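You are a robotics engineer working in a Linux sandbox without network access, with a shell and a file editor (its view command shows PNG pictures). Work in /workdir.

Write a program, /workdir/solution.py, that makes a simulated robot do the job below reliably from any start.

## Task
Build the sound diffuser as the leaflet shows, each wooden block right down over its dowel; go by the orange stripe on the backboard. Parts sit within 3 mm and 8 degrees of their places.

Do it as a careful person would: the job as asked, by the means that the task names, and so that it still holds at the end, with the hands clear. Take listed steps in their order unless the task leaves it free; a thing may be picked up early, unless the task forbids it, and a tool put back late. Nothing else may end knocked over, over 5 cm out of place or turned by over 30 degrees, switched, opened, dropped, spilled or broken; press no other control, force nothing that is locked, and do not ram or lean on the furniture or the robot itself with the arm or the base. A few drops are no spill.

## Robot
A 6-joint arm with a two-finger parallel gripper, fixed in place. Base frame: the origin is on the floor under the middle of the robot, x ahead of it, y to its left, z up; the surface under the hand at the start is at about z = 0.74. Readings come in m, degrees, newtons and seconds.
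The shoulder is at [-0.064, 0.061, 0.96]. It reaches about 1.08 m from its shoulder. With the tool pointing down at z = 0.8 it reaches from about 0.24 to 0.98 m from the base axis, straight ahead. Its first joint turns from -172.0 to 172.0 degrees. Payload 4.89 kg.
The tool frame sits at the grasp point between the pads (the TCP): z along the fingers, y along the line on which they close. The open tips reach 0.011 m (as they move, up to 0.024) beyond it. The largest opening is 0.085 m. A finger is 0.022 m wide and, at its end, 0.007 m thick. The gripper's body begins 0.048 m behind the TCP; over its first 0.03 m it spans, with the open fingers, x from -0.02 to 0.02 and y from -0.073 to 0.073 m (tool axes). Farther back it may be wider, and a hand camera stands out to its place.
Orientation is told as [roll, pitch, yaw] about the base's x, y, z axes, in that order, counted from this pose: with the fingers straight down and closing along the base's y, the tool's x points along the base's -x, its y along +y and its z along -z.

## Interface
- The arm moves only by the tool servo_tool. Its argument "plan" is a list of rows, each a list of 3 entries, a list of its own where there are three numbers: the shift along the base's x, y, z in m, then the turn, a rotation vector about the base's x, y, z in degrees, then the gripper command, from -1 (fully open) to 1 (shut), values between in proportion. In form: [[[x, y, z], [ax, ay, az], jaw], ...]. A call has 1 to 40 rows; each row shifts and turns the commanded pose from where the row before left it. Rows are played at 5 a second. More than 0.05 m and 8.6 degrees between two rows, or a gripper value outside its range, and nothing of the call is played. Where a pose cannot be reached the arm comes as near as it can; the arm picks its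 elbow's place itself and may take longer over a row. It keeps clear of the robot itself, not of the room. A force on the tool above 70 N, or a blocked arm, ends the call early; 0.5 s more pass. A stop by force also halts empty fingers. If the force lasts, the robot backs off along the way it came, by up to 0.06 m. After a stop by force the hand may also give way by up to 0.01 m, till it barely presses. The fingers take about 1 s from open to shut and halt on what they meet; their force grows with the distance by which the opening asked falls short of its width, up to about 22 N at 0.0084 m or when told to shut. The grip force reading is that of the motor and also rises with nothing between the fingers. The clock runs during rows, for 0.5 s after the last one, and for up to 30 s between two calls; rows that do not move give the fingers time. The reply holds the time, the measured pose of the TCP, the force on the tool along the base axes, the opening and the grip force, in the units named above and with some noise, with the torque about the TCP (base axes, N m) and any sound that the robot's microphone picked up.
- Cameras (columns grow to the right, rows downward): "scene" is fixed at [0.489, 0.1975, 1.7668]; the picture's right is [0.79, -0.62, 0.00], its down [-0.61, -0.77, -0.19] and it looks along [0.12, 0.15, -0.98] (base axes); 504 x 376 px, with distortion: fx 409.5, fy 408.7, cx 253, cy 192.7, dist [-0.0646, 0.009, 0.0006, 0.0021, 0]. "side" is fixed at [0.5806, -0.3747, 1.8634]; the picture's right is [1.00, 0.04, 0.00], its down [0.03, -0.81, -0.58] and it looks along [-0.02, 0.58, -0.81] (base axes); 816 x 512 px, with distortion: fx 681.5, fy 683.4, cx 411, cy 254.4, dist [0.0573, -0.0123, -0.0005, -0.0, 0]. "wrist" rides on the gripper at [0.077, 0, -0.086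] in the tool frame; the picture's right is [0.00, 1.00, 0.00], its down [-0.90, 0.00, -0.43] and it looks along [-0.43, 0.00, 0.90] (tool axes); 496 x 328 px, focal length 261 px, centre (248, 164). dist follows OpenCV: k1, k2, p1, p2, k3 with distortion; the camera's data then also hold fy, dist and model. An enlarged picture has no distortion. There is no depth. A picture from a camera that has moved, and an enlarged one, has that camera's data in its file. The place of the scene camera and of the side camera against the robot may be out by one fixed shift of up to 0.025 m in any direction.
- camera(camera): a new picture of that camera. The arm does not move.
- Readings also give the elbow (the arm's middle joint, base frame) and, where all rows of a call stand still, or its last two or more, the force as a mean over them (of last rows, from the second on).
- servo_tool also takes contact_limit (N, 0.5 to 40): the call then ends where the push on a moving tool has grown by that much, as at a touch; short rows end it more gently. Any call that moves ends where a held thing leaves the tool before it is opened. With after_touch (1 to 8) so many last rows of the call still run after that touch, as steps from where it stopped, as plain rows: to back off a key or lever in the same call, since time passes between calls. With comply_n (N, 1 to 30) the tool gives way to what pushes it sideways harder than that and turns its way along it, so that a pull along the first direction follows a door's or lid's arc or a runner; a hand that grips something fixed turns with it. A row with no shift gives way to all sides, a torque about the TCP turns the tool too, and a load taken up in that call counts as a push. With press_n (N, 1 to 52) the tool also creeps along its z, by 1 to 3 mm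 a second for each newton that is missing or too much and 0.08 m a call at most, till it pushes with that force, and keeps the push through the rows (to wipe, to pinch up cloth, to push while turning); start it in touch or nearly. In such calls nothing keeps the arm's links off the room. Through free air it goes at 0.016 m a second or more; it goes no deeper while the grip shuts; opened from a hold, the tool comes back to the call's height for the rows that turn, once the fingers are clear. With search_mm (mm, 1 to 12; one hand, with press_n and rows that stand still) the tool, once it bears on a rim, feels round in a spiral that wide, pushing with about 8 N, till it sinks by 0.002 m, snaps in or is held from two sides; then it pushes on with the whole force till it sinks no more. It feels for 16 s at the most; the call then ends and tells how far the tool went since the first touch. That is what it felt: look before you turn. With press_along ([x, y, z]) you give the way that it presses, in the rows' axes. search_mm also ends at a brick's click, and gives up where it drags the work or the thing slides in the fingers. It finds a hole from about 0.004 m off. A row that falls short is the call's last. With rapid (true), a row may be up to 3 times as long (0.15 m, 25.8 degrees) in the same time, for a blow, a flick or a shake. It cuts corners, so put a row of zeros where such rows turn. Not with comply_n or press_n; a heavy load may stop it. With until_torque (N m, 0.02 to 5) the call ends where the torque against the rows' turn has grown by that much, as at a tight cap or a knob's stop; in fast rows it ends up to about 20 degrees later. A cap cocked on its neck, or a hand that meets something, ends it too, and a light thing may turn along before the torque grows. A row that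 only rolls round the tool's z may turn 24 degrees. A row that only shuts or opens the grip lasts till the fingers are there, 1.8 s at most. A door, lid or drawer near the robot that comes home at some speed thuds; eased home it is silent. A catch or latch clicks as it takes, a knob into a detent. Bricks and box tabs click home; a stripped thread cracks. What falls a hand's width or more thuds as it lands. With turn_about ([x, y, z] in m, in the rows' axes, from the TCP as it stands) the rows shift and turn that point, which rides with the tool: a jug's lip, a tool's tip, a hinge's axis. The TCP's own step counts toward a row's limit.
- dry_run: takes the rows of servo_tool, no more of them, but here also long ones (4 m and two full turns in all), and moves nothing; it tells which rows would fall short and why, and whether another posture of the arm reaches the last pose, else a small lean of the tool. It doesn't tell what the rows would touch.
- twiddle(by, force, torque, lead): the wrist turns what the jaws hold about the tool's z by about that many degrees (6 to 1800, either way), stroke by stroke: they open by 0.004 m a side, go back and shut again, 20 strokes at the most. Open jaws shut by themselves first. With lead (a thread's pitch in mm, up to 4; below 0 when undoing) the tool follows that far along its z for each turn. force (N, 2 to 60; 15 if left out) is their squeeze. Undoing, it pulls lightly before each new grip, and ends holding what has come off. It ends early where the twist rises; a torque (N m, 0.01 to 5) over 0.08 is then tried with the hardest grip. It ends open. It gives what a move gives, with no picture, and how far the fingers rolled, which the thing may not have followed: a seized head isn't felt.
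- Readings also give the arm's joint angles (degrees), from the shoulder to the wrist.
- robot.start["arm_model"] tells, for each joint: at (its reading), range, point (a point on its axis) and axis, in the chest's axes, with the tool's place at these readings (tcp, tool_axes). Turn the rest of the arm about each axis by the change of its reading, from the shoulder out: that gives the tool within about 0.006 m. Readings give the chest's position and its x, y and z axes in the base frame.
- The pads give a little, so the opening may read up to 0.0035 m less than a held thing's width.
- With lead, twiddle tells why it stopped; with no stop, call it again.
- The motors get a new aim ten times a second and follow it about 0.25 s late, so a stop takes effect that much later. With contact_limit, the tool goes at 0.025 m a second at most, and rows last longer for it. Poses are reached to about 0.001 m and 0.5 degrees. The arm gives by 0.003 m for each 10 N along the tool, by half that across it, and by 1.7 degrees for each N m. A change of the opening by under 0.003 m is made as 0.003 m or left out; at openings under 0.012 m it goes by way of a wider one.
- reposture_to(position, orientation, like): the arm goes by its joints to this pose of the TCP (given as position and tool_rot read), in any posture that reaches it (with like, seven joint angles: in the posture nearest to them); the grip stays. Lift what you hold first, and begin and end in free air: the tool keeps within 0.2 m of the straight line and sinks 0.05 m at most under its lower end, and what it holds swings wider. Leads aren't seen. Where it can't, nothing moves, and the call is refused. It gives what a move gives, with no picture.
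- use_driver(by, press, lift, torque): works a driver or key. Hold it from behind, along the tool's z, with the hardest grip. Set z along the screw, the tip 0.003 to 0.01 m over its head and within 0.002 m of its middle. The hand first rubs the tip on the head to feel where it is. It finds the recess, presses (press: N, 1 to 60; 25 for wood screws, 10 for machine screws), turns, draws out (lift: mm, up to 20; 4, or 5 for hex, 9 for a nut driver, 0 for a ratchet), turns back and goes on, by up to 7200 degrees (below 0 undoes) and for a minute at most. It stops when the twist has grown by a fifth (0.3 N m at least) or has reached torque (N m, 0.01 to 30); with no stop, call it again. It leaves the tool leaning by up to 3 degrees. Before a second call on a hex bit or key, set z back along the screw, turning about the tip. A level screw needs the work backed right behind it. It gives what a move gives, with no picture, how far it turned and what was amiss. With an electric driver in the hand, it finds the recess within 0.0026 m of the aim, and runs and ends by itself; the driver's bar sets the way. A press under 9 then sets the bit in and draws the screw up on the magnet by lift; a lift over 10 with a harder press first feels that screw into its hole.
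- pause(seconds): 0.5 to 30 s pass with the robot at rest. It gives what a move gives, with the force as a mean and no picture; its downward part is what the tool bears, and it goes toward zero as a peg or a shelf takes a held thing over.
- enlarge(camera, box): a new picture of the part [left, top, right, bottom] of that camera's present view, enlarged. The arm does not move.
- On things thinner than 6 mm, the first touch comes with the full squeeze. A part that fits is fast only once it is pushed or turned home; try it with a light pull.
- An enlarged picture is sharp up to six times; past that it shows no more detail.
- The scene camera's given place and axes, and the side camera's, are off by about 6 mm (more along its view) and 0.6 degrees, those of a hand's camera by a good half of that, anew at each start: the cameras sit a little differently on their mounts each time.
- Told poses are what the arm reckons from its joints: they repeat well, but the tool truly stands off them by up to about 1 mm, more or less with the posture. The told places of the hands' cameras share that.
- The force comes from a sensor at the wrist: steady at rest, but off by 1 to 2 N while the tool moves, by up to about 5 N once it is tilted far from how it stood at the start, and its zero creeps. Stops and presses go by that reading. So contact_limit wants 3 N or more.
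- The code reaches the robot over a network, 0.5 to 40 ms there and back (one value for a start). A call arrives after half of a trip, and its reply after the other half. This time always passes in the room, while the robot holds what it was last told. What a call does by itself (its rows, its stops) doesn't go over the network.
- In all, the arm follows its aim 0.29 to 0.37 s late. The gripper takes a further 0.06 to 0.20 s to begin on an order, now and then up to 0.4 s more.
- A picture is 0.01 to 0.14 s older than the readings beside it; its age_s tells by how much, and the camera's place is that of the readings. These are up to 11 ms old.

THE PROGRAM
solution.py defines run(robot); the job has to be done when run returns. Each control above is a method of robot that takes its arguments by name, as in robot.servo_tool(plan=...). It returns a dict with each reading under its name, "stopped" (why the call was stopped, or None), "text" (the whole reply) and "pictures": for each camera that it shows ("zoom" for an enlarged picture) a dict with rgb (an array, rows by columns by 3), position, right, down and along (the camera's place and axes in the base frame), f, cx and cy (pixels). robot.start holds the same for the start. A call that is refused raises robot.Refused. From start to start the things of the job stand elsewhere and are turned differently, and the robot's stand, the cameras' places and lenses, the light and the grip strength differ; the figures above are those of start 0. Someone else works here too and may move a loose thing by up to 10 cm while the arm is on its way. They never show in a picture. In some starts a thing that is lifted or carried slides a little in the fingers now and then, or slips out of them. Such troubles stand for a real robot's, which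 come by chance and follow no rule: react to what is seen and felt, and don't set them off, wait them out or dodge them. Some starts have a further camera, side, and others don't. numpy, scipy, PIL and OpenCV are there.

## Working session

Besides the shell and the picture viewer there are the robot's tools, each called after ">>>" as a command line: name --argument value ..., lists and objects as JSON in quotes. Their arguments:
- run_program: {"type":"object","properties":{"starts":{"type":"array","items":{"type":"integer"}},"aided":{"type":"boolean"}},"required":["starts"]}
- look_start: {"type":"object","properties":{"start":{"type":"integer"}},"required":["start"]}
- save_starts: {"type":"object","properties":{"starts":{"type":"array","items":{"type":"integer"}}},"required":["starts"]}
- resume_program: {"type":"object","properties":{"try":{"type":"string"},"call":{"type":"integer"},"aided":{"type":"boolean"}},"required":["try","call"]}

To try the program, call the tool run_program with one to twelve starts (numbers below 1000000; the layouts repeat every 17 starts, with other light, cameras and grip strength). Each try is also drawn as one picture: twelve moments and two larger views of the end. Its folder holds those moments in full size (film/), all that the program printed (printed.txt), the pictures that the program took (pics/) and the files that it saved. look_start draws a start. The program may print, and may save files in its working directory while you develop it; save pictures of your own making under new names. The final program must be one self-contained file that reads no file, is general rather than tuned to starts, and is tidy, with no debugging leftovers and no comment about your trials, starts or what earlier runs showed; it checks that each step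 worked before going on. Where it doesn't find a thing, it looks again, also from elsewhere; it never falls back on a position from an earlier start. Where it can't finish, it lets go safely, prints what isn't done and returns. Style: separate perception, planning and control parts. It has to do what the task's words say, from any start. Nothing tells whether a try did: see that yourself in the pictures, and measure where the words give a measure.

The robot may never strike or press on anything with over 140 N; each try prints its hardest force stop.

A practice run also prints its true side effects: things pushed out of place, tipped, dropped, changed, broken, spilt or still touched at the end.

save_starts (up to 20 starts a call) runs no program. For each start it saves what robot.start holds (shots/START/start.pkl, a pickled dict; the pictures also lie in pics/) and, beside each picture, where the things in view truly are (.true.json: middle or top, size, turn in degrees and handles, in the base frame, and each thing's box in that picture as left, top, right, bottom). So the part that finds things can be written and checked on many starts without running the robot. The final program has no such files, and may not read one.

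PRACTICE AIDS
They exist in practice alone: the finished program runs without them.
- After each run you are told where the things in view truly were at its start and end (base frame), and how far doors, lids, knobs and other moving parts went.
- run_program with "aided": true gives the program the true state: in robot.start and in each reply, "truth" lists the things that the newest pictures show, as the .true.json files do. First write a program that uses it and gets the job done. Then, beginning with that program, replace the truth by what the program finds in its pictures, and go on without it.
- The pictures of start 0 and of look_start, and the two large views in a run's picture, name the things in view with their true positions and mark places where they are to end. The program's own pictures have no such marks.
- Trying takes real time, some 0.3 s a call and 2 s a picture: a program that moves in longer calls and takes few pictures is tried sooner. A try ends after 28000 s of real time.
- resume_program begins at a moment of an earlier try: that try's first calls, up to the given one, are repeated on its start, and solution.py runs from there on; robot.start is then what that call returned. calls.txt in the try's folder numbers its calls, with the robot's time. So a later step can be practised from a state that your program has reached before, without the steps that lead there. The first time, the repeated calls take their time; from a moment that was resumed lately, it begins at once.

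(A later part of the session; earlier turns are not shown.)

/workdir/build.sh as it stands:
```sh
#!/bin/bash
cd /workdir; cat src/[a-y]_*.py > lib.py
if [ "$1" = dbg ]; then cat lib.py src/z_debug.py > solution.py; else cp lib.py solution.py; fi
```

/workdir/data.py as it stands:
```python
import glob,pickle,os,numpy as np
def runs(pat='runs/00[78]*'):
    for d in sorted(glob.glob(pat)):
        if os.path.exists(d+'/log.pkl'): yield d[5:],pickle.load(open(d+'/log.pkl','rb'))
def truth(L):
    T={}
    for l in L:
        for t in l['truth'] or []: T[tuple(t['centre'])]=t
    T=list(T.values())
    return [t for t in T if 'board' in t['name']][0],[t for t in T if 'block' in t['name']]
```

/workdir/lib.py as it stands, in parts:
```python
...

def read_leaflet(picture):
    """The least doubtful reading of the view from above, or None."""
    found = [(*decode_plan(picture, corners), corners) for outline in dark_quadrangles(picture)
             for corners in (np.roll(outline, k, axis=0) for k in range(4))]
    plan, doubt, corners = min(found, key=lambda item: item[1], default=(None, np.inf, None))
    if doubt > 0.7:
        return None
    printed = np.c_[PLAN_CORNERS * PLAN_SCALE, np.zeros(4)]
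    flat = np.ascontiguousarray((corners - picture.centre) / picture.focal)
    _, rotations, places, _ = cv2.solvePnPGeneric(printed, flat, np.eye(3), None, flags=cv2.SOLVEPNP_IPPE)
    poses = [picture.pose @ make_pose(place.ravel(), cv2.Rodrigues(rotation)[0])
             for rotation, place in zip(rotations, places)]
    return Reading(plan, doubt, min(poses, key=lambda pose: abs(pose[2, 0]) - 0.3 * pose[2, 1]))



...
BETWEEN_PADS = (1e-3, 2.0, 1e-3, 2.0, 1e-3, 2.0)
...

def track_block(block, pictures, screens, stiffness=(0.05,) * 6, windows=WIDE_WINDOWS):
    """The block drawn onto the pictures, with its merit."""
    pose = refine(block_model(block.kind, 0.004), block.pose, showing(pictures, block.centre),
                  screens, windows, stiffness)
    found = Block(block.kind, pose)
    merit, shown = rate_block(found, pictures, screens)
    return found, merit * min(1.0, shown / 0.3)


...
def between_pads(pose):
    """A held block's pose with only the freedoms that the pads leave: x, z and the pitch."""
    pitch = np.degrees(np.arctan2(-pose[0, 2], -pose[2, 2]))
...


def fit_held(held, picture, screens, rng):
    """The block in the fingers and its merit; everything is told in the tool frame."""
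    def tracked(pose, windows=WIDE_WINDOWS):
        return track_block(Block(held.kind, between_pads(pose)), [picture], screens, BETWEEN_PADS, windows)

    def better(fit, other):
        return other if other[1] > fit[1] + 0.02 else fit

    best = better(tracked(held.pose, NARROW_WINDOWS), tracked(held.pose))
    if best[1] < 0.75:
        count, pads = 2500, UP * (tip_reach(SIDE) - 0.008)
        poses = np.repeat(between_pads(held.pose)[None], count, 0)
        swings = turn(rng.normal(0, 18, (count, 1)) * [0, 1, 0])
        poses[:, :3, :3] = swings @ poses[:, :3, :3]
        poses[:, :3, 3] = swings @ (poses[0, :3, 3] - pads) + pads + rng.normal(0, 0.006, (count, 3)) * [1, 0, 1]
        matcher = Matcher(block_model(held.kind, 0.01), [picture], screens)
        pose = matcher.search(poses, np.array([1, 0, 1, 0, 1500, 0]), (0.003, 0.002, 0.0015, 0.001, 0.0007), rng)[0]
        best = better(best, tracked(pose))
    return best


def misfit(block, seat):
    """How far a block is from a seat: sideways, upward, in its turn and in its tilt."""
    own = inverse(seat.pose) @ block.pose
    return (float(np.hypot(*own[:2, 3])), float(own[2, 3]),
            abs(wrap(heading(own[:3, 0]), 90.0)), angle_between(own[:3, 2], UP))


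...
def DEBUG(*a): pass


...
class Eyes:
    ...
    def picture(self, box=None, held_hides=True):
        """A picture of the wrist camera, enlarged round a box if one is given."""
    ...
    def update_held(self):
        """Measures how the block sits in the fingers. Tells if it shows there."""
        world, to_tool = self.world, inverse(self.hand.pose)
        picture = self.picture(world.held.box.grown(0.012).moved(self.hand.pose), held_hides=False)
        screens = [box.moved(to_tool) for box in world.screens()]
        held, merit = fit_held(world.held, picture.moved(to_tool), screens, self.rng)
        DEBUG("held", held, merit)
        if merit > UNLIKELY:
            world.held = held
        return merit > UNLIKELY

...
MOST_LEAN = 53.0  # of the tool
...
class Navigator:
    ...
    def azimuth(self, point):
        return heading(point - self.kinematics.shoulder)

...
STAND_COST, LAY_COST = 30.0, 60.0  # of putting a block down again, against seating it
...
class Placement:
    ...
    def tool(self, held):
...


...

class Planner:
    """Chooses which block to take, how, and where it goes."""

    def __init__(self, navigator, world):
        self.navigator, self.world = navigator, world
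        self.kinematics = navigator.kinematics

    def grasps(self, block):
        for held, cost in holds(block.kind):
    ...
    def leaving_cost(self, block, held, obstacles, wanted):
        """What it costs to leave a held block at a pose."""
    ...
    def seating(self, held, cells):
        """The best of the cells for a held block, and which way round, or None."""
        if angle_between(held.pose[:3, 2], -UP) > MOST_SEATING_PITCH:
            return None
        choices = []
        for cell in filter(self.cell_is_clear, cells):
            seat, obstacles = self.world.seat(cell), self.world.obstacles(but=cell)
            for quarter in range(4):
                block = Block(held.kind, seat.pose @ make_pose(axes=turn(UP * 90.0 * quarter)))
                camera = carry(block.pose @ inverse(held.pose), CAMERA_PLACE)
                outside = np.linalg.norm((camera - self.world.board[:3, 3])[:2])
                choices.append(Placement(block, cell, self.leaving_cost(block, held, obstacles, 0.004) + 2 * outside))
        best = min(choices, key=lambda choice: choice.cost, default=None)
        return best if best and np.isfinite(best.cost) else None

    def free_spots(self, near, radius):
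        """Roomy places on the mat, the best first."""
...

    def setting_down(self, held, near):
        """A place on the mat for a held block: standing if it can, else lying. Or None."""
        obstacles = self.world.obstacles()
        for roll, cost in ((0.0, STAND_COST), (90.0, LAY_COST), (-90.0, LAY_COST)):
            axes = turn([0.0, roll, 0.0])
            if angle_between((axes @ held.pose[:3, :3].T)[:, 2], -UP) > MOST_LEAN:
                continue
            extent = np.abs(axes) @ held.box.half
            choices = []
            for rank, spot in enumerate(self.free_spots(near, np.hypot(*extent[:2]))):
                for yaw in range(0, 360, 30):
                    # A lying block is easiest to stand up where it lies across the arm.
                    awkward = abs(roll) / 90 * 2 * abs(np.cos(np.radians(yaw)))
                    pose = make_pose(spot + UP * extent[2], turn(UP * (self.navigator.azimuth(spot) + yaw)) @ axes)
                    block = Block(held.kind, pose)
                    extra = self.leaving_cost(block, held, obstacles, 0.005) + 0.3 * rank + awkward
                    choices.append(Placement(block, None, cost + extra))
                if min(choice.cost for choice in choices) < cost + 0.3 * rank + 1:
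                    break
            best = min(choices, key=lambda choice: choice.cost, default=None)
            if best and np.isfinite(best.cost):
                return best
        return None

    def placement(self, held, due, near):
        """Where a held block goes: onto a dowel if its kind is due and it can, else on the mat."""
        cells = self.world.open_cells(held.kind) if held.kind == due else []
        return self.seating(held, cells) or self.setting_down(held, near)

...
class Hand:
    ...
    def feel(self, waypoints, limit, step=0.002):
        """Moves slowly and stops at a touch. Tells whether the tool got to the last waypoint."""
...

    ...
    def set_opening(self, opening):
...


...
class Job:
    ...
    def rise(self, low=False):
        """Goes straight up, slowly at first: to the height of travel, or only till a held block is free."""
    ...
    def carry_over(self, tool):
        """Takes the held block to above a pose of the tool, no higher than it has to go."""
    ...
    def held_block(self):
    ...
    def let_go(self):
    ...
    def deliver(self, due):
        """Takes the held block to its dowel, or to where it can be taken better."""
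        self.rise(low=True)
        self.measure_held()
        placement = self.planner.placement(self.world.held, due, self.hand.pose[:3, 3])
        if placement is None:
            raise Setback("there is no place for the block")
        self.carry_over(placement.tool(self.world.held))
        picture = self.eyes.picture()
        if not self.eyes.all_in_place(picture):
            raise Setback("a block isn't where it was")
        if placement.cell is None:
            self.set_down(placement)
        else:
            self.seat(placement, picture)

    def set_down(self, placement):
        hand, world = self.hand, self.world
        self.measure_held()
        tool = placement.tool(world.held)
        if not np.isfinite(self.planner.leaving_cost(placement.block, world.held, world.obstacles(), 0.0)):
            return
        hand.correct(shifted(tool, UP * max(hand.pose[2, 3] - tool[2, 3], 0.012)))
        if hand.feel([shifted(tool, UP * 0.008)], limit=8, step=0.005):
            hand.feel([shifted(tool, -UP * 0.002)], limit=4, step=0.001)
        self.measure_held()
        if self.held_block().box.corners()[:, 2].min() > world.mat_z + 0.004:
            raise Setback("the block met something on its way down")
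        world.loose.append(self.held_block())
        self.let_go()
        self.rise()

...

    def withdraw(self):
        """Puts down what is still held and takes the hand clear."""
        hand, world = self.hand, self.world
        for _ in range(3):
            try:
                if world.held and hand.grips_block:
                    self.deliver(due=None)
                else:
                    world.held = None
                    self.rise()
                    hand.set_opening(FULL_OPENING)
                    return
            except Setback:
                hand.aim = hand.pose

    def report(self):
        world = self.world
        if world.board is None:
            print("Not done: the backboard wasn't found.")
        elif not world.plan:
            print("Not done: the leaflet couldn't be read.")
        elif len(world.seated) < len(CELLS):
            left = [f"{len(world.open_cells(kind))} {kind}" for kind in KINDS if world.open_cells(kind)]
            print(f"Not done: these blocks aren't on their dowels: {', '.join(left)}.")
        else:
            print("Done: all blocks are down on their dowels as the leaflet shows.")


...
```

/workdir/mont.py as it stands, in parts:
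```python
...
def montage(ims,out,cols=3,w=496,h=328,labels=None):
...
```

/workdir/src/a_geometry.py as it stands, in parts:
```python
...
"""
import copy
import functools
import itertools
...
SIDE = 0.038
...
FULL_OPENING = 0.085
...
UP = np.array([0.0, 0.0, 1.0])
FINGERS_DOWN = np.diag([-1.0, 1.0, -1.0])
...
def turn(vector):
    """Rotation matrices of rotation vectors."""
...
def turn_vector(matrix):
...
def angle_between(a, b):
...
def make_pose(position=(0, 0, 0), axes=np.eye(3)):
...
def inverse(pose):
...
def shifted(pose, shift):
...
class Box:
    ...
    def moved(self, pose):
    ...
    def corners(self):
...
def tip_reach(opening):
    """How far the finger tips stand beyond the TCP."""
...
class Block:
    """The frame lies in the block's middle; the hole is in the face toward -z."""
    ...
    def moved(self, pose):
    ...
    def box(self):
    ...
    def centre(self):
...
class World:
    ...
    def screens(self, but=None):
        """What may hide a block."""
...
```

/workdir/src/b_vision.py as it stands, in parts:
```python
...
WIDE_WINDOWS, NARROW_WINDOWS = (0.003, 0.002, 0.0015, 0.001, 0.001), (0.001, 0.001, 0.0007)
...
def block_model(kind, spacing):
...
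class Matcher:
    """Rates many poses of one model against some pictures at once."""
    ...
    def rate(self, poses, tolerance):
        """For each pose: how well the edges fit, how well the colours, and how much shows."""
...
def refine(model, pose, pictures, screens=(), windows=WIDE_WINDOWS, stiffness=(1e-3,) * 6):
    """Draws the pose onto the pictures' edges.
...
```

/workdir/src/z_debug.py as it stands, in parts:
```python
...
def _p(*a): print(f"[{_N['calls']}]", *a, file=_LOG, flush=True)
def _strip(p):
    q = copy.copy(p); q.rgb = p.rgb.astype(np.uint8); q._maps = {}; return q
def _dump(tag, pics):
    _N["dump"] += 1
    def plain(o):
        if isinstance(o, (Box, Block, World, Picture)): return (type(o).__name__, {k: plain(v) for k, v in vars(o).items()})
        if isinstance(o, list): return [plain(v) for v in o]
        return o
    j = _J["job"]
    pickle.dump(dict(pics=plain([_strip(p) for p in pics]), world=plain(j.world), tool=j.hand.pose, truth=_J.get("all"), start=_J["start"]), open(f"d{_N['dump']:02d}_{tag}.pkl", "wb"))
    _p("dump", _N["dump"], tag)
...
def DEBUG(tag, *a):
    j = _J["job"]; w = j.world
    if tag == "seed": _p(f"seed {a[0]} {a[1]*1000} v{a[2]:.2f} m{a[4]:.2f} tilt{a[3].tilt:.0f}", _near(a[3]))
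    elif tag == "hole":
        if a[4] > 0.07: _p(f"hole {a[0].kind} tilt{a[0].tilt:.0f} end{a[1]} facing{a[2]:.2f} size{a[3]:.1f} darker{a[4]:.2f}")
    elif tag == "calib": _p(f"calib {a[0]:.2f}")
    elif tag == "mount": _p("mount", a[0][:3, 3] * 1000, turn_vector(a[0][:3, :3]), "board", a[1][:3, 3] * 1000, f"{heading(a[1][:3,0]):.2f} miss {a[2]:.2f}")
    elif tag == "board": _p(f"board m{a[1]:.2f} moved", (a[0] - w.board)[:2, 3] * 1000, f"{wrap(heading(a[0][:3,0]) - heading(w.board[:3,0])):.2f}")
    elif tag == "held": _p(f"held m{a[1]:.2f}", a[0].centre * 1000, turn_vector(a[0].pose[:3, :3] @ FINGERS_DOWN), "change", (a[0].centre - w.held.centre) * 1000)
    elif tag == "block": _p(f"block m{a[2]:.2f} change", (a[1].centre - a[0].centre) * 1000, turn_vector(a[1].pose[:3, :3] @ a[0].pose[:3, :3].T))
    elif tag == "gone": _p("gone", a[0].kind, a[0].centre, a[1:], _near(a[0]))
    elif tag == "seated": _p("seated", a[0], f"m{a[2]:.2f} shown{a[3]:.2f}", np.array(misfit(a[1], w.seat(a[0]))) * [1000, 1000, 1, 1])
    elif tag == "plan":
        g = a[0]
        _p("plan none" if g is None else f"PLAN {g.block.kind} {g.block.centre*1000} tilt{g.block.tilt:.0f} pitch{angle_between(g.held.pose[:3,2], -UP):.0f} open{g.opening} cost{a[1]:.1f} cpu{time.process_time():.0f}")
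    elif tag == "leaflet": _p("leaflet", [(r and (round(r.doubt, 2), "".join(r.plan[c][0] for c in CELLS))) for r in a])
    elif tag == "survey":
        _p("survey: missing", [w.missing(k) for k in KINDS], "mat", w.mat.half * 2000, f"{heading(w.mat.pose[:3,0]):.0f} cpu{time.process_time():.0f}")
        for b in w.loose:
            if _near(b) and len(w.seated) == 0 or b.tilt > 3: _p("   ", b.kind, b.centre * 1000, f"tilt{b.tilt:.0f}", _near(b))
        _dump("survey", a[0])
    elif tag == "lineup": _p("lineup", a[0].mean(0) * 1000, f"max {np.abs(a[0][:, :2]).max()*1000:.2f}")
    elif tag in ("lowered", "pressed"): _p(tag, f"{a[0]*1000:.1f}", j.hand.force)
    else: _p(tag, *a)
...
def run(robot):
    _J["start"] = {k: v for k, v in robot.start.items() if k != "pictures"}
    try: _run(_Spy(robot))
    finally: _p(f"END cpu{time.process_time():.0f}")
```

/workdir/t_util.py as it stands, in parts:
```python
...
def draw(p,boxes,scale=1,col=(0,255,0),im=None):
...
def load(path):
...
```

```bash
cd /workdir && grep -v "seed\|board m\|calib" runs/012_start1/dbg.txt | sed -n '20,150p' | cut -c1-170
```

```text
[49] dump 1 survey
[49] PLAN cream [699.71  96.73 764.65] tilt0 pitch0 open0.056 cost1.1 cpu9
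[54] block m0.80 change [-0.33  0.08 -0.21] [-0.24 -0.31  0.31]
[58] held m0.84 [-0.67  0.08  7.12] [ 0.03 49.94  0.  ] change [  0.97   0.21 -13.85]
[58] SETBACK there is no place for the block
[58] dump 2 setback
[79] survey: missing [0, 0, 0, 0] mat [330. 698.  11.] 45 cpu13
[79]     brown [515.44 569.53 801.23] tilt0 err[ 69.44 -57.47   0.23] tilt0
[79]     brown [936.07 191.78 801.51] tilt0 err[ 1.07 -0.22  0.51] tilt0
[79]     brown [854.38 248.97 802.44] tilt0 err[ 0.38 -0.03  1.44] tilt0
[79]     brown [446.1  627.64 801.77] tilt0 err[0.1  0.64 0.77] tilt0
[79]     teal [412.91 563.29 788.98] tilt0 err[-0.09  0.29  0.98] tilt0
[79]     teal [845.98 130.16 789.33] tilt0 err[-0.02  0.16  1.33] tilt0
[79]     teal [732.27 227.13 789.14] tilt0 err[0.27 0.13 1.14] tilt0
[79]     teal [453.27 491.68 788.85] tilt0 err[ 0.27 -0.32  0.85] tilt0
[79]     orange [524.74 470.96 776.72] tilt0 err[ 0.74 -0.04  0.72] tilt0
[79]     orange [634.69 140.71 776.48] tilt0 err[ 0.69 -0.29  0.48] tilt0
[79]     orange [349.29 499.45 776.78] tilt0 err[0.29 0.45 0.78] tilt0
[79]     orange [819.16 192.37 777.03] tilt0 err[ 0.16 -0.63  1.03] tilt0
[79]     cream [775.12  24.28 763.77] tilt0 err[ 1.12 -0.72  0.77] tilt0
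[79]     cream [393.29 360.62 761.37] tilt19 err[ 0.29 -0.38  1.37] tilt19
[79]     cream [404.54 444.35 764.24] tilt0 err[0.54 0.35 1.24] tilt0
[79] dump 3 survey
[80] held m0.78 [-0.46  0.03  8.56] [ 0.02 47.61 -0.01] change [ 0.21 -0.05  1.44]
[83] held m0.81 [-0.66  0.    8.17] [-0.   46.04  0.  ] change [-0.2  -0.03 -0.39]
[85] STOPPED stopped in row 5: contact [0.7364, 0.1164, 0.7926] [-0.6, -4.9, -0.6] [0.53, -0.05, -0.11] 0.0383
[86] held m0.82 [-0.5  -0.01  8.33] [ 0.01 47.68 -0.02] change [ 0.16 -0.01  0.17]
[86] SETBACK the block met something on its way down
[86] dump 4 setback
[88] STOPPED stopped in row 10: the held thing left the tool; the commanded pose is now the measured one [0.7854, 0.138, 0.9476] [-0.9, -2.8, -1.2] [0.46, -0.1, -0.08] 0.
[88] SETBACK the move ended early: stopped in row 10: the held thing left the tool; the commanded pose is now the measured one
[88] dump 5 setback
[109] survey: missing [0, 0, 0, 0] mat [330. 698.  11.] 45 cpu18
[109]     brown [515.53 569.36 801.69] tilt0 err[ 69.53 -57.64   0.69] tilt0
[109]     brown [936.06 191.61 801.64] tilt0 err[ 1.06 -0.39  0.64] tilt0
[109]     brown [854.49 248.93 801.75] tilt0 err[ 0.49 -0.07  0.75] tilt0
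[109]     brown [446.09 627.12 802.42] tilt0 err[0.09 0.12 1.42] tilt0
[109]     teal [413.05 562.89 789.34] tilt0 err[ 0.05 -0.11  1.34] tilt0
[109]     teal [845.97 130.11 789.42] tilt0 err[-0.03  0.11  1.42] tilt0
[109]     teal [732.21 226.9  789.08] tilt0 err[ 0.21 -0.1   1.08] tilt0
[109]     teal [453.35 491.6  789.17] tilt0 err[ 0.35 -0.4   1.17] tilt0
[109]     orange [524.8  470.89 776.75] tilt0 err[ 0.8  -0.11  0.75] tilt0
[109]     orange [634.62 140.55 776.74] tilt0 err[ 0.62 -0.45  0.74] tilt0
[109]     orange [349.42 499.14 777.15] tilt0 err[0.42 0.14 1.15] tilt0
[109]     cream [774.89  24.31 763.88] tilt0 err[ 0.89 -0.69  0.88] tilt0
[109]     cream [393.3  360.39 761.42] tilt19 err[ 0.3  -0.61  1.42] tilt19
[109]     cream [404.68 444.03 764.81] tilt0 err[0.68 0.03 1.81] tilt0
[109]     orange [826.06 204.18 776.77] tilt0 err[ 1.06 -0.82  0.77] tilt0
[109]     cream [784.04 174.55 764.15] tilt0 err[ 1.04 -0.45  1.15] tilt0
[109] dump 6 survey
[109] PLAN cream [774.89  24.31 763.88] tilt0 pitch0 open0.056 cost1.1 cpu19
[114] block m0.76 change [-0.17  0.38  0.45] [ 0.17  0.03 -0.2 ]
[118] held m0.81 [2.1  0.1  4.68] [-0.01 50.14  0.03] change [  2.87  -1.03 -15.39]
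[118] SETBACK there is no place for the block
[118] dump 7 setback
[139] survey: missing [0, 0, 0, 0] mat [330. 698.  11.] 45 cpu23
[139]     brown [515.46 569.5  801.38] tilt0 err[ 69.46 -57.5    0.38] tilt0
[139]     brown [935.86 191.7  801.95] tilt0 err[ 0.86 -0.3   0.95] tilt0
[139]     brown [854.16 248.88 802.43] tilt0 err[ 0.16 -0.12  1.43] tilt0
[139]     brown [446.02 627.43 801.81] tilt0 err[0.02 0.43 0.81] tilt0
[139]     teal [412.96 563.05 788.85] tilt0 err[-0.04  0.05  0.85] tilt0
[139]     teal [846.11 130.03 789.28] tilt0 err[0.11 0.03 1.28] tilt0
[139]     teal [732.12 226.96 789.34] tilt0 err[ 0.12 -0.04  1.34] tilt0
[139]     teal [453.24 491.7  788.79] tilt0 err[ 0.24 -0.3   0.79] tilt0
[139]     orange [524.76 470.9  776.61] tilt0 err[ 0.76 -0.1   0.61] tilt0
[139]     orange [634.64 140.59 776.81] tilt0 err[ 0.64 -0.41  0.81] tilt0
[139]     orange [349.17 499.41 776.15] tilt0 err[0.17 0.41 0.15] tilt0
[139]     cream [393.28 360.4  761.09] tilt20 err[ 0.28 -0.6   1.09] tilt19
[139]     cream [404.62 444.16 764.  ] tilt0 err[0.62 0.16 1.  ] tilt0
[139]     orange [825.69 204.14 777.01] tilt0 err[ 0.69 -0.86  1.01] tilt0
[139]     cream [783.8  174.61 764.51] tilt0 err[ 0.8  -0.39  1.51] tilt0
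[139] dump 8 survey
[140] held m0.73 [3.76 0.16 9.75] [ 0.04 54.14  0.03] change [1.66 0.07 5.08]
[140] SETBACK there is no place for the block
[140] dump 9 setback
[160] survey: missing [0, 0, 0, 0] mat [330. 698.  11.] 45 cpu27
[160]     brown [515.39 569.63 801.44] tilt0 err[ 69.39 -57.37   0.44] tilt0
[160]     brown [936.28 191.82 801.12] tilt0 err[ 1.28 -0.18  0.12] tilt0
[160]     brown [854.36 249.1  802.17] tilt0 err[0.36 0.1  1.17] tilt0
[160]     brown [445.99 627.46 801.85] tilt0 err[-0.01  0.46  0.85] tilt0
[160]     teal [413.01 563.06 789.02] tilt0 err[0.01 0.06 1.02] tilt0
[160]     teal [845.85 130.38 790.  ] tilt0 err[-0.15  0.38  2.  ] tilt0
[160]     teal [732.17 227.02 789.24] tilt0 err[0.17 0.02 1.24] tilt0
[160]     teal [453.29 491.77 788.99] tilt0 err[ 0.29 -0.23  0.99] tilt0
[160]     orange [524.76 471.1  776.7 ] tilt0 err[0.76 0.1  0.7 ] tilt0
[160]     orange [634.76 140.51 776.7 ] tilt0 err[ 0.76 -0.49  0.7 ] tilt0
[160]     orange [349.33 499.45 776.51] tilt0 err[0.33 0.45 0.51] tilt0
[160]     cream [393.32 360.47 761.11] tilt19 err[ 0.32 -0.53  1.11] tilt19
[160]     cream [404.61 444.22 764.12] tilt0 err[0.61 0.22 1.12] tilt0
[160]     orange [825.79 204.24 777.12] tilt0 err[ 0.79 -0.76  1.12] tilt0
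[160]     cream [783.92 174.66 764.52] tilt0 err[ 0.92 -0.34  1.52] tilt0
[160] dump 10 survey
[161] held m0.71 [ 3.53  0.04 10.27] [ 0.02 53.34  0.  ] change [-0.23 -0.13  0.52]
[161] SETBACK there is no place for the block
[161] dump 11 setback
[181] survey: missing [0, 0, 0, 0] mat [330. 698.  11.] 45 cpu32
[181]     brown [515.47 569.46 801.74] tilt0 err[ 69.47 -57.54   0.74] tilt0
[181]     brown [935.71 191.47 802.07] tilt0 err[ 0.71 -0.53  1.07] tilt0
[181]     brown [854.23 248.73 802.22] tilt0 err[ 0.23 -0.27  1.22] tilt0
[181]     brown [446.12 627.26 802.2 ] tilt0 err[0.12 0.26 1.2 ] tilt0
[181]     teal [413.11 562.96 789.12] tilt0 err[ 0.11 -0.04  1.12] tilt0
[181]     teal [845.66 130.09 789.73] tilt0 err[-0.34  0.09  1.73] tilt0
[181]     teal [732.16 226.99 789.35] tilt0 err[ 0.16 -0.01  1.35] tilt0
[181]     teal [453.33 491.57 789.3 ] tilt0 err[ 0.33 -0.43  1.3 ] tilt0
[181]     orange [524.75 470.84 777.05] tilt0 err[ 0.75 -0.16  1.05] tilt0
[181]     orange [634.6  140.63 777.01] tilt0 err[ 0.6  -0.37  1.01] tilt0
[181]     orange [349.42 499.33 776.66] tilt0 err[0.42 0.33 0.66] tilt0
[181]     cream [393.41 360.33 761.56] tilt19 err[ 0.41 -0.67  1.56] tilt19
[181]     cream [404.81 444.18 764.44] tilt0 err[0.81 0.18 1.44] tilt0
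[181]     orange [825.72 204.05 776.92] tilt0 err[ 0.72 -0.95  0.92] tilt0
[181]     cream [783.7  174.54 764.51] tilt0 err[ 0.7  -0.46  1.51] tilt0
[181] dump 12 survey
[182] held m0.73 [3.49 0.11 9.42] [ 0.02 53.15  0.03] change [-0.05  0.08 -0.85]
[182] SETBACK there is no place for the block
[182] dump 13 setback
[202] survey: missing [0, 0, 0, 0] mat [330. 698.  11.] 45 cpu36
[202]     brown [515.45 569.57 801.66] tilt0 err[ 69.45 -57.43   0.66] tilt0
[202]     brown [935.83 191.74 801.67] tilt0 err[ 0.83 -0.26  0.67] tilt0
[202]     brown [854.2  248.98 802.23] tilt0 err[ 0.2  -0.02  1.23] tilt0
[202]     brown [446.12 627.47 801.98] tilt0 err[0.12 0.47 0.98] tilt0
[202]     teal [413.02 563.22 789.05] tilt0 err[0.02 0.22 1.05] tilt0
[202]     teal [845.58 130.2  789.8 ] tilt0 err[-0.42  0.2   1.8 ] tilt0
[202]     teal [732.08 227.04 789.39] tilt0 err[0.08 0.04 1.39] tilt0
[202]     teal [453.32 491.73 789.  ] tilt0 err[ 0.32 -0.27  1.  ] tilt0
[202]     orange [524.75 470.99 776.72] tilt0 err[ 0.75 -0.01  0.72] tilt0
[202]     orange [634.67 140.63 776.97] tilt0 err[ 0.67 -0.37  0.97] tilt0
[202]     orange [349.38 499.51 776.45] tilt0 err[0.38 0.51 0.45] tilt0
[202]     cream [393.35 360.47 761.16] tilt19 err[ 0.35 -0.53  1.16] tilt19
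[202]     cream [404.69 444.19 764.17] tilt0 err[0.69 0.19 1.17] tilt0
[202]     orange [825.64 204.19 776.94] tilt0 err[ 0.64 -0.81  0.94] tilt0
[202]     cream [783.7  174.58 764.57] tilt0 err[ 0.7  -0.42  1.57] tilt0
```

```bash
cd /workdir && sed -i "s/g(r'block m(\\\\S+)')/g(r'block m(\\\\d\\\\S+)')/" summ.py && cat > t13.py <<'E'
from t_util import *
ims=[]
for f in ('runs/012_start1/d02','runs/012_start1/d07','runs/012_start6/d02','runs/012_start6/d04'):
    d=load(f); w=d['world']
    p=d['pics'][-1].moved(inverse(d['tool']))
    scr=[b.moved(inverse(d['tool'])) for b in w.screens()]
    lv=Block('cream',make_pose([-0.001,0,0.0195],FINGERS_DOWN))
    b,m=track_block(lv,[p],scr,BETWEEN_PADS)
    print(f,b.centre*1000,m,[Matcher(block_model('cream',0.006),[p],scr).rate(x.pose[None],0.0012) for x in (b,w.held)])
    im=draw(p,[w.held.box],col=(255,0,0)); ims.append(draw(p,[b.box],im=im))
montage(ims,'v/m.png',cols=2)
E
python3 t13.py; python3 summ.py 012 0 | cut -c1-220
```

```text
runs/012_start1/d02 [-1.93 -0.37 21.04] 0.7431715062305764 [(array([0.91]), array([0.79]), array([0.84])), (array([0.86]), array([0.98]), array([0.79]))]
runs/012_start1/d07 [-0.7  -0.2  20.04] 0.6999414650001148 [(array([0.87]), array([0.77]), array([0.81])), (array([0.82]), array([0.98]), array([0.89]))]
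runs/012_start6/d02 [-1.52  0.29 18.92] 0.9476659731568972 [(array([0.96]), array([0.99]), array([0.87])), (array([0.9]), array([0.98]), array([0.79]))]
runs/012_start6/d04 [-1.77 -0.23 19.41] 0.7784808328404178 [(array([0.87]), array([0.88]), array([0.9])), (array([0.84]), array([0.98]), array([1.]))]
== runs/012_start1 [723] END cpu87
 mount [-1.4   4.26 -3.41] [0.01 0.15 0.03] | calib min 0.77
 lowered 1.0 1.0 1.0 0.5 0.6 1.0 0.9 10.1 P1.0 0.9 0.3 0.3 0.1 0.7 0.6 1.1 0.9
 board merits [0.65, 0.65, 0.65, 0.66, 0.66, 0.66] held [0.24, 0.41, 0.62, 0.63] block [0.76, 0.8, 0.89, 0.9]
 pitches 0 0 0 0 38 0 45 0 0 0 0 0 0 0 0 0 0 0 0 0 8
== runs/012_start11 [492] END cpu35
 mount [ 2.74 -0.96 -6.87] [-0.15 -0.15 -0.26] | calib min 0.80
 lowered 1.0 0.9 0.7 0.7 1.2 1.0 1.2 0.7 1.2 0.7 10.3 P8.4 1.1 1.1 1.0 1.1 0.3 1.1
 board merits [0.65, 0.65, 0.65, 0.66, 0.67, 0.67] held [0.64, 0.78, 0.8, 0.81] block [0.76, 0.91, 0.92, 0.93]
 pitches 0 0 0 0 0 0 0 0 0 0 0 0 0 0 0 0
== runs/012_start5 [480] END cpu35
 mount [ 4.11  2.81 -7.66] [-0.27 -0.15  0.37] | calib min 0.77
 lowered 1.1 1.2 0.7 1.5 1.0 1.3 1.5 0.8 0.7 0.7 1.3 0.6 1.8 0.2 0.7 0.9
 board merits [0.62, 0.64, 0.64, 0.65, 0.65, 0.65] held [0.79, 0.79, 0.8, 0.8] block [0.88, 0.9, 0.91, 0.92]
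 pitches 0 0 0 23 0 0 0 0 0 0 0 0 0 0 0 0
== runs/012_start6 [1418] END cpu283
 mount [ 0.47 -1.23 -7.14] [ 0.22  0.05 -0.44] | calib min 0.79
 lowered 0.6 0.9 9.9 P1.1
 board merits [0.66, 0.66, 0.67, 0.67, 0.67, 0.67] held [0.75, 0.75, 0.76, 0.77] block [0.75, 0.75, 0.96, 0.97]
 pitches 0 0 0 0
== runs/012_start8 [491] END cpu37
 mount [ 1.5  -1.83  0.37] [ 0.6   0.09 -0.07] | calib min 0.72
 lowered 0.5 1.1 1.0 0.9 0.7 0.7 1.1 0.9 1.6 0.9 0.9 0.8 1.0 0.6 0.4 0.7
 board merits [0.55, 0.62, 0.63, 0.63, 0.63, 0.64] held [0.76, 0.77, 0.77, 0.79] block [0.86, 0.9, 0.91, 0.91]
 pitches 0 0 0 23 0 0 0 0 0 0 0 0 0 0 8 8
== runs/012_start9 [499] END cpu40
 mount [-1.92 -0.18 -2.48] [ 0.35 -0.29  0.06] | calib min 0.80
 lowered 1.0 1.0 9.4 P0.3 1.0 1.2 1.2 1.0 10.4 P7.8 1.1 1.0 1.2 1.1 0.9 0.9 0.9 0.4 0.9
 board merits [0.66, 0.67, 0.69, 0.69, 0.69, 0.7] held [0.78, 0.79, 0.79, 0.79] block [0.89, 0.89, 0.91, 0.91]
 pitches 0 0 0 0 0 0 0 8 0 0 0 0 0 0 0 0 15
```

View /workdir/v/m.png

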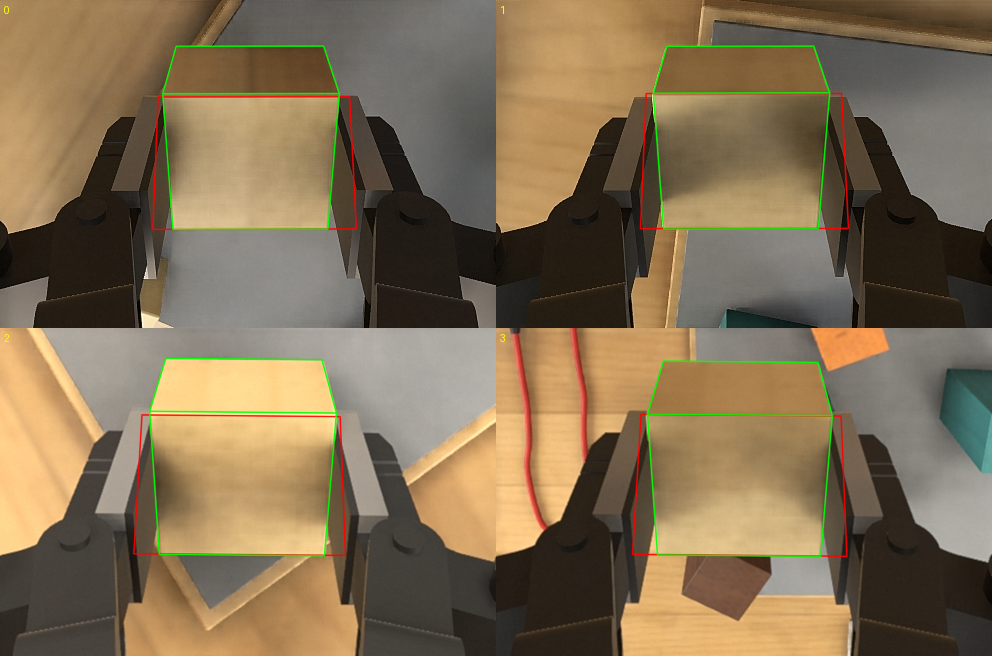

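```bash
cd /workdir && grep -v "seed\|board m\|calib\|\]     " runs/012_start1/dbg.txt | awk -F'[][]' '$2>=202 && $2<400' | cut -c1-170; echo; grep -h "held m" runs/012_start{5,8,9,11}/dbg.txt runs/011*/dbg.txt | python3 -c "
import sys,re
for l in sys.stdin:
    v=[float(x) for x in re.findall(r'-?\d+\.\d*',l.split('change')[1])]
    if abs(v[0])>2 or abs(v[2])>2: print(l.strip())
" | head -20
```

```text
[202] survey: missing [0, 0, 0, 0] mat [330. 698.  11.] 45 cpu36
[202] dump 14 survey
[203] held m0.72 [ 2.07  0.02 11.84] [ 0.02 48.76 -0.01] change [-1.42 -0.09  2.42]
[204] STOPPED stopped in row 16: the held thing left the tool; the commanded pose is now the measured one [0.7836, 0.0602, 0.8537] [0.1, -1.5, 0.0] [0.22, -0.01, -0.01] 0
[204] SETBACK the move ended early: stopped in row 16: the held thing left the tool; the commanded pose is now the measured one
[204] dump 15 setback
[226] survey: missing [0, 0, 0, 0] mat [330. 698.  11.] 45 cpu41
[226] dump 16 survey
[226] PLAN cream [781.27  68.56 763.71] tilt0 pitch0 open0.056 cost1.1 cpu42
[231] block m0.95 change [-0.31  0.27  0.56] [ 0.03  0.13 -0.04]
[235] held m0.92 [ 0.02 -0.54 19.96] [-0.04  0.81 -0.03] change [-0.29 -2.17  0.12]
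[238] held m0.97 [ 0.2  -0.05 20.21] [ 0.01 -0.03 -0.02] change [0.18 0.49 0.25]
[240] held m0.97 [ 0.21 -0.04 19.69] [ 0.02 -0.14 -0.03] change [ 0.01  0.01 -0.52]
[241] lineup [ 0.54 -1.38  0.88] max 1.43
[243] held m0.96 [ 0.58 -0.09 20.01] [ 0.01 -0.46 -0.03] change [ 0.37 -0.04  0.32]
[244] lineup [-0.25 -0.75 -0.34] max 0.80
[246] held m0.97 [ 0.42  0.01 19.83] [ 0.02 -0.62 -0.02] change [-0.16  0.1  -0.19]
[247] lineup [-0.56  0.53 -0.35] max 0.62
[249] held m0.94 [ 0.51  0.01 19.82] [-0.02 -0.05  0.05] change [ 0.09  0.   -0.  ]
[250] lineup [-0.04  0.02  0.56] max 0.17
[252] held m0.97 [ 0.32 -0.06 19.76] [ 0.01 -0.69 -0.03] change [-0.18 -0.07 -0.06]
[252] lowered 1.0 [-1.2 -1.3  4.8]
[255] seated (1, 0) m0.95 shown1.00 [0.38 1.38 0.3  0.2 ]
[255] PLAN cream [393.18 360.48 761.07] tilt19 pitch0 open0.056 cost1.6 cpu44
[260] block m0.95 change [-0.19 -0.15 -0.15] [0.19 0.4  0.01]
[264] held m0.90 [-0.56  0.11 19.11] [ 0.07 -0.67 -0.04] change [-0.3  -1.04 -0.12]
[267] held m0.94 [-0.1  -0.29 21.59] [-0.02 -1.45 -0.03] change [ 0.45 -0.4   2.48]
[269] held m0.95 [-0.82 -0.11 24.  ] [ 0.   -0.29 -0.  ] change [-0.72  0.18  2.41]
[270] lineup [-0.07  0.51 -3.05] max 0.73
[272] held m0.95 [-0.79  0.04 24.08] [ 0.02 -0.26  0.  ] change [0.04 0.15 0.08]
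[273] lineup [-0.18  0.41 -0.12] max 0.44
[275] held m0.97 [-1.12  0.03 23.85] [ 0.01 -0.43  0.  ] change [-0.33 -0.01 -0.23]
[275] lowered 1.0 [-0.6 -0.6  3.7]
[278] seated (3, 0) m0.95 shown1.00 [0.3  1.26 0.1  0.33]
[278] PLAN cream [404.55 444.17 764.37] tilt0 pitch38 open0.056 cost9.4 cpu48
[283] block m0.98 change [-0.29 -0.62  0.24] [ 0.12 -0.06  0.13]
[287] held m0.97 [-0.86 -0.13 19.48] [  0.01 -39.04  -0.09] change [ 0.58 -1.24 -0.86]
[290] held m0.97 [-1.54 -0.22 20.19] [ -0.01 -39.73  -0.12] change [-0.67 -0.09  0.71]
[293] STOPPED stopped in row 10: contact [0.4318, 0.3876, 0.7815] [2.1, -3.6, 2.3] [0.36, 0.01, -0.24] 0.0383
[294] held m0.96 [-1.17 -0.13 19.85] [  0.01 -39.53  -0.08] change [ 0.37  0.09 -0.34]
[296] PLAN cream [420.43 390.11 765.38] tilt0 pitch0 open0.056 cost1.2 cpu49
[301] block m0.92 change [-1.26  0.17 -0.64] [ 0.01 -0.3  -0.03]
[305] held m0.92 [ 0.24 -0.33 20.61] [-0.03  0.5  -0.03] change [-0.46  0.21  0.64]
[308] held m0.95 [ 0.16 -0.47 19.85] [-0.07 -1.35 -0.01] change [-0.08 -0.14 -0.77]
[310] held m0.93 [ 0.36 -0.25 20.15] [-0.03  0.47 -0.03] change [0.2  0.22 0.31]
[311] lineup [ 1.23  0.88 -0.06] max 1.26
[313] held m0.94 [-0.01 -0.33 20.38] [-0.04  0.53 -0.04] change [-0.37 -0.08  0.23]
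[314] lineup [ 0.4  -0.11  0.68] max 0.44
[316] held m0.94 [ 0.05 -0.3  20.25] [-0.04  0.62 -0.04] change [ 0.07  0.03 -0.13]
[316] lowered 1.0 [-0.3 -1.   4.8]
[319] seated (0, 2) m0.96 shown1.00 [0.26 1.67 0.02 0.69]
[319] PLAN cream [783.74 174.55 764.21] tilt0 pitch45 open0.056 cost39.8 cpu52
[324] block m0.89 change [0.01 0.3  0.23] [-0.21  0.14 -0.25]
[328] held m0.74 [ 1.   -0.15 19.74] [ 0.02 45.16  0.  ] change [-0.02 -1.02 -0.29]
[331] held m0.24 [ 1.08 -0.23 20.03] [ 0.  45.1 -0. ] change [ 0.07 -0.09  0.3 ]
[331] SETBACK the block doesn't show in the fingers
[331] dump 17 setback
[352] seated (1, 0) m0.68 shown5.60 [0.32 0.64 0.2  0.06]
[352] seated (3, 0) m0.67 shown5.74 [0.41 0.69 0.29 0.1 ]
[352] seated (0, 2) m0.72 shown6.40 [0.89 0.67 0.22 0.63]
[352] survey: missing [0, 0, 0, 0] mat [330. 698.  11.] 45 cpu57
[352] dump 18 survey
[353] held m0.76 [ 2.96  0.13 18.53] [ 0.09 44.71  0.06] change [ 1.95  0.28 -1.21]
[356] held m0.41 [ 0.5  -0.09 25.02] [-0.03 45.86 -0.04] change [-2.46 -0.22  6.48]
[359] STOPPED stopped in row 11: contact [0.7604, 0.0496, 0.7824] [1.2, -0.7, -1.1] [0.08, -0.07, 0.09] 0.0383
[360] held m0.63 [ 0.32 -0.32 25.13] [ 0.05 45.84 -0.05] change [-0.18 -0.23  0.12]
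[362] PLAN cream [778.2   50.62 764.68] tilt0 pitch0 open0.056 cost1.3 cpu58
[367] block m0.94 change [ 0.31 -0.4   0.  ] [ 0.01 -0.02 -0.08]
[371] held m0.90 [ 0.1  -0.56 21.47] [-0.07  0.74 -0.07] change [-0.62 -0.03  0.65]
[374] held m0.90 [ 0.9  -0.1  21.45] [ 0.01 -0.36 -0.05] change [ 0.8   0.46 -0.01]
[376] held m0.97 [ 0.8  -0.03 21.04] [-0.   -0.32 -0.04] change [-0.1   0.07 -0.41]
[377] lineup [ 0.24 -0.59  1.8 ] max 0.62
[379] held m0.96 [ 1.07 -0.01 20.97] [ 0.02 -0.46 -0.05] change [ 0.26  0.03 -0.07]
[380] lineup [-0.65  0.26 -0.42] max 0.68
[382] held m0.98 [ 1.01 -0.17 21.08] [-0.01 -0.33 -0.06] change [-0.05 -0.17  0.11]
[383] lineup [0.66 0.5  0.47] max 0.68
[385] held m0.97 [ 0.83 -0.14 21.26] [-0.01 -0.34 -0.05] change [-0.18  0.03  0.18]
[386] lineup [-0.05 -0.46 -0.71] max 0.50
[389] held m0.96 [ 0.54 -0.27 21.66] [-0.01 -0.59 -0.08] change [-0.3  -0.12  0.4 ]
[389] lowered 0.5 [-1.3 -1.   4.9]
[392] seated (2, 3) m0.96 shown1.00 [0.68 1.22 0.46 0.39]
[392] PLAN orange [349.34 499.49 776.26] tilt0 pitch0 open0.056 cost0.2 cpu60
[397] block m0.95 change [0.3  0.05 0.07] [ 0.1   0.46 -0.26]

[94] held m0.96 [ 1.21 -0.01 24.6 ] [ 0.02 -1.16 -0.01] change [-1.3   0.02  2.9 ]
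[326] held m0.86 [ 1.17  0.15 41.2 ] [-0.03  1.38  0.15] change [ 2.54 -0.95 -1.87]
[331] held m0.87 [-1.23  0.64 42.97] [-0.39  0.09  0.17] change [-3.35  1.04  2.74]
[266] held m0.89 [ 0.19  0.01 28.23] [-0.03 -0.75  0.07] change [ 1.41 -0.47 -2.68]
[268] held m0.89 [-0.69 -0.01 30.76] [ 0.14 -0.53 -0.  ] change [-0.88 -0.02  2.54]
[301] held m0.95 [-4.59 -0.46 31.76] [ -0.2  -31.6    0.01] change [ 1.41 -0.38  2.56]
[142] held m0.87 [ 2.21  0.05 18.64] [  0.03 -30.18  -0.05] change [ 0.73 -0.09 -2.22]
```

```bash
cd /workdir && cat > ed.py <<'E'
def sub(f,a,b,n=1):
    s=open(f).read(); assert s.count(a)>=1,(f,a); open(f,'w').write(s.replace(a,b) if n==0 else s.replace(a,b,n))
def swap(f,start,end,new):
    s=open(f).read(); i=s.index(start); j=s.index(end,i) if end else len(s); open(f,'w').write(s[:i]+new+s[j:])
A,B,C,D,E_,F,G,H,I,Z=[f'src/{x}.py' for x in('a_geometry','b_vision','c_find','d_leaflet','e_blocks','f_eyes','g_planning','h_control','i_job','z_debug')]
E
python3 - <<'E'
from ed import *
swap(E_,"def fit_held(","def misfit(",'''def slid_poses(pose):
    """Where a held block may have got to by sliding and swinging between the pads."""
    pads = UP * (tip_reach(SIDE) - 0.008)
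    return np.array([make_pose(pads + swing @ (pose[:3, 3] - pads) + [x, 0.0, z], swing @ pose[:3, :3])
                     for swing in turn(np.arange(-36.0, 37.0, 4.0)[:, None] * [0, 1, 0])
                     for x in np.arange(-0.012, 0.0121, 0.002) for z in np.arange(-0.004, 0.0161, 0.002)])


def fit_held(held, picture, screens):
    """The block in the fingers and its merit; everything is told in the tool frame.

    In the hand's shade its colour counts little, and the greater a change, the better it has to fit.
    """
    model = block_model(held.kind, 0.004)
    matcher = Matcher(model, [picture], screens)

    def merits(poses, tolerance):
        edges, colour, shown = matcher.rate(poses, tolerance)
        shift = np.linalg.norm(poses[:, :3, 3] - held.centre, axis=1)
        swing = np.linalg.norm(poses[:, :3, 2] - held.pose[:3, 2], axis=1)
        return edges * np.minimum(1.0, 0.7 + colour) * np.minimum(1.0, shown / 0.3) - 4.0 * shift - 0.15 * swing

    def fitted(pose, windows):
        pose = refine(model, between_pads(pose), [picture], screens, windows, BETWEEN_PADS)
        return Block(held.kind, pose), float(merits(pose[None], 0.0008)[0])

    fits = [fitted(held.pose, windows) for windows in (NARROW_WINDOWS, WIDE_WINDOWS)]
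    if max(merit for _, merit in fits) < 0.8:
        seeds = slid_poses(between_pads(held.pose))
        fits += [fitted(pose, WIDE_WINDOWS[2:]) for pose in seeds[np.argsort(-merits(seeds, 0.0015))[:8]]]
    return max(fits, key=lambda fit: fit[1])


''')
sub(E_,"def track_block(block, pictures, screens, stiffness=(0.05,) * 6, windows=WIDE_WINDOWS):","def track_block(block, pictures, screens, stiffness=(0.05,) * 6):")
sub(E_,"                  screens, windows, stiffness)","                  screens, stiffness=stiffness)")
sub(F,"fit_held(world.held, picture.moved(to_tool), screens, self.rng)","fit_held(world.held, picture.moved(to_tool), screens)")
sub(F,'DEBUG("held", held, merit)','DEBUG("held", held, merit, picture.moved(to_tool), screens)')
swap(G,"    def setting_down(","    def placement(",'''    def resting_place(self, held, near, axes, height, cost):
        """The best place on the mat for a held block that is turned by axes, or None."""
        obstacles, choices = self.world.obstacles(), []
        for rank, spot in enumerate(self.free_spots(near, np.hypot(*(np.abs(axes) @ held.box.half)[:2]))):
            for yaw in range(0, 360, 30):
                # A lying block is easiest to stand up where it lies across the arm.
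                awkward = 2 * abs(axes[0, 2] * np.cos(np.radians(yaw)))
                pose = make_pose(spot + UP * height, turn(UP * (self.navigator.azimuth(spot) + yaw)) @ axes)
                block = Block(held.kind, pose)
                extra = self.leaving_cost(block, held, obstacles, 0.005) + 0.3 * rank + awkward
                choices.append(Placement(block, None, cost + extra))
            if min(choice.cost for choice in choices) < cost + 0.3 * rank + 1:
                break
        return cheapest(choices)

    def setting_down(self, held, near):
        """A place on the mat for a held block: standing if it can, else lying. Or None."""
        for roll, cost in ((0.0, STAND_COST), (90.0, LAY_COST), (-90.0, LAY_COST)):
            axes = turn([0.0, roll, 0.0])
            if angle_between((axes @ held.pose[:3, :3].T)[:, 2], -UP) < MOST_LEAN:
                place = self.resting_place(held, near, axes, np.abs(axes[2]) @ held.box.half, cost)
                if place:
                    return place
        return None

    def letting_go(self, held, near):
        """A place on the mat for a block as it hangs in the upright hand, or None."""
        lowest = max(held.box.corners()[:, 2].max(), tip_reach(SIDE) + 0.002)
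        return self.resting_place(held, near, FINGERS_DOWN @ held.pose[:3, :3], lowest - held.centre[2], LAY_COST)

''')
sub(G,'''        best = min(choices, key=lambda choice: choice.cost, default=None)
        return best if best and np.isfinite(best.cost) else None
''','''        return cheapest(choices)
''')
sub(G,'''class Planner:''','''def cheapest(choices):
    return min((choice for choice in choices if np.isfinite(choice.cost)), key=lambda c: c.cost, default=None)


class Planner:''')
sub(I,'''        placement = self.planner.placement(self.world.held, due, self.hand.pose[:3, 3])
''','''        held, here = self.world.held, self.hand.pose[:3, 3]
        placement = self.planner.placement(held, due, here) or self.planner.letting_go(held, here)
''')
sub(I,"self.carry_over(placement.tool(self.world.held))","self.carry_over(placement.tool(held))")
sub(I,"if self.held_block().box.corners()[:, 2].min() > world.mat_z + 0.004:","if self.held_block().centre[2] > placement.block.centre[2] + 0.006:")
swap(I,"    def withdraw(","    def report(",'''    def withdraw(self):
        """Puts down what is still held, at the worst on whatever is below, and takes the hand clear."""
        hand, world = self.hand, self.world
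        for _ in range(3):
            if world.held and hand.grips_block:
                with contextlib.suppress(Setback):
                    self.deliver(due=None)
        if world.held and hand.grips_block:
            hand.feel([shifted(hand.aim, UP * (world.table_z - hand.aim[2, 3]))], limit=4)
            self.let_go()
        world.held = None
        with contextlib.suppress(Setback):
            self.rise()
        hand.set_opening(FULL_OPENING)

''')
sub(A,"import copy\n","import contextlib\nimport copy\n")
sub(Z,'''    elif tag == "held": _p(''','''    elif tag == "held":
        _HELD.append((_N["calls"], w.held.kind, w.held.pose, a[0].pose, a[1], _plain(_strip(a[2])), _plain(a[3]))) if len(_HELD) < 120 else 0
        _p(''')
sub(Z,'''    def plain(o):
        if isinstance(o, (Box, Block, World, Picture)): return (type(o).__name__, {k: plain(v) for k, v in vars(o).items()})
        if isinstance(o, list): return [plain(v) for v in o]
        return o
''','''    plain = _plain
    if _N["dump"] > 24: return
''')
sub(Z,'def _dump(','''_HELD = []
def _plain(o):
    if isinstance(o, (Box, Block, World, Picture)): return (type(o).__name__, {k: _plain(v) for k, v in vars(o).items()})
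    if isinstance(o, list): return [_plain(v) for v in o]
    return o
def _dump(''')
sub(Z,'''    finally: _p(f"END''','''    finally: pickle.dump(_HELD, open("held.pkl", "wb")); _p(f"END''')
E
./build.sh dbg; cat > t13.py <<'E'
from t_util import *
import time
ims=[]
for f,prior in (('runs/012_start1/d02',0),('runs/012_start1/d07',0),('runs/012_start6/d02',0),('runs/012_start6/d04',0),('runs/012_start1/d17',45),('runs/011_start5/d02',-22.5)):
    d=load(f); w=d['world']
    p=d['pics'][-1].moved(inverse(d['tool']))
    scr=[b.moved(inverse(d['tool'])) for b in w.screens()]
    out=[]
    for dx,dz,dp in ((0,0,0),(0,-5,0),(0,-9,0),(4,-4,0),(-4,-4,10),(0,0,-12),(0,-3,25)):
        lv=Block('cream',make_pose([dx/1000,0,0.020+dz/1000],turn([0,prior+dp,0])@FINGERS_DOWN))
        t=time.time(); b,m=fit_held(lv,p,scr)
        out.append(f"({b.centre[0]*1000:.1f} {b.centre[2]*1000:.1f} {turn_vector(b.pose[:3,:3]@FINGERS_DOWN)[1]:.1f} m{m:.2f})")
        if (dx,dz,dp)==(0,0,0): ims.append(draw(p,[b.box]))
    print(f,*out,round(time.time()-t,2))
montage(ims,'v/m.png',cols=3)
E
python3 t13.py
```

```text
runs/012_start1/d02 (-1.9 21.0 -0.7 m0.89) (-2.0 20.9 1.0 m0.91) (-2.0 20.9 1.0 m0.90) (-1.9 21.0 -0.7 m0.87) (-2.0 20.9 1.0 m0.90) (-2.0 20.9 1.0 m0.90) (-2.0 20.9 1.0 m0.86) 0.14
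runs/012_start1/d07 (-0.7 20.0 -0.8 m0.89) (-0.7 20.0 -0.8 m0.87) (-0.7 20.1 -0.5 m0.86) (-0.7 20.0 -0.8 m0.86) (-0.7 20.0 -0.5 m0.84) (-0.7 20.1 -0.4 m0.86) (-0.7 20.1 -0.5 m0.81) 0.14
runs/012_start6/d02 (-1.5 18.9 -1.6 m0.95) (-1.5 18.9 -1.6 m0.94) (-1.5 18.9 -1.6 m0.93) (-1.5 18.9 -1.6 m0.93) (-1.5 18.9 -1.6 m0.92) (-1.5 18.9 -1.6 m0.93) (-1.5 18.9 -1.6 m0.88) 0.13
runs/012_start6/d04 (-1.8 19.4 -1.3 m0.85) (-1.8 19.4 -1.3 m0.84) (-1.8 19.4 -1.3 m0.82) (-1.8 19.4 -1.3 m0.83) (-1.8 19.4 -1.3 m0.81) (-1.8 19.4 -1.3 m0.82) (-1.8 19.4 -1.3 m0.78) 0.14
runs/012_start1/d17 (1.2 19.9 45.1 m0.79) (1.2 19.9 45.1 m0.77) (1.2 19.9 45.1 m0.75) (1.2 19.9 45.1 m0.77) (2.6 21.4 52.7 m0.76) (1.2 19.9 45.1 m0.75) (5.1 23.7 61.6 m0.72) 0.13
runs/011_start5/d02 (1.9 20.5 -21.8 m0.97) (1.7 20.7 -22.2 m0.95) (1.7 20.7 -22.3 m0.94) (1.7 20.6 -22.1 m0.96) (1.9 20.5 -21.9 m0.92) (2.1 19.0 -29.4 m0.89) (1.8 20.6 -22.0 m0.90) 0.14
```

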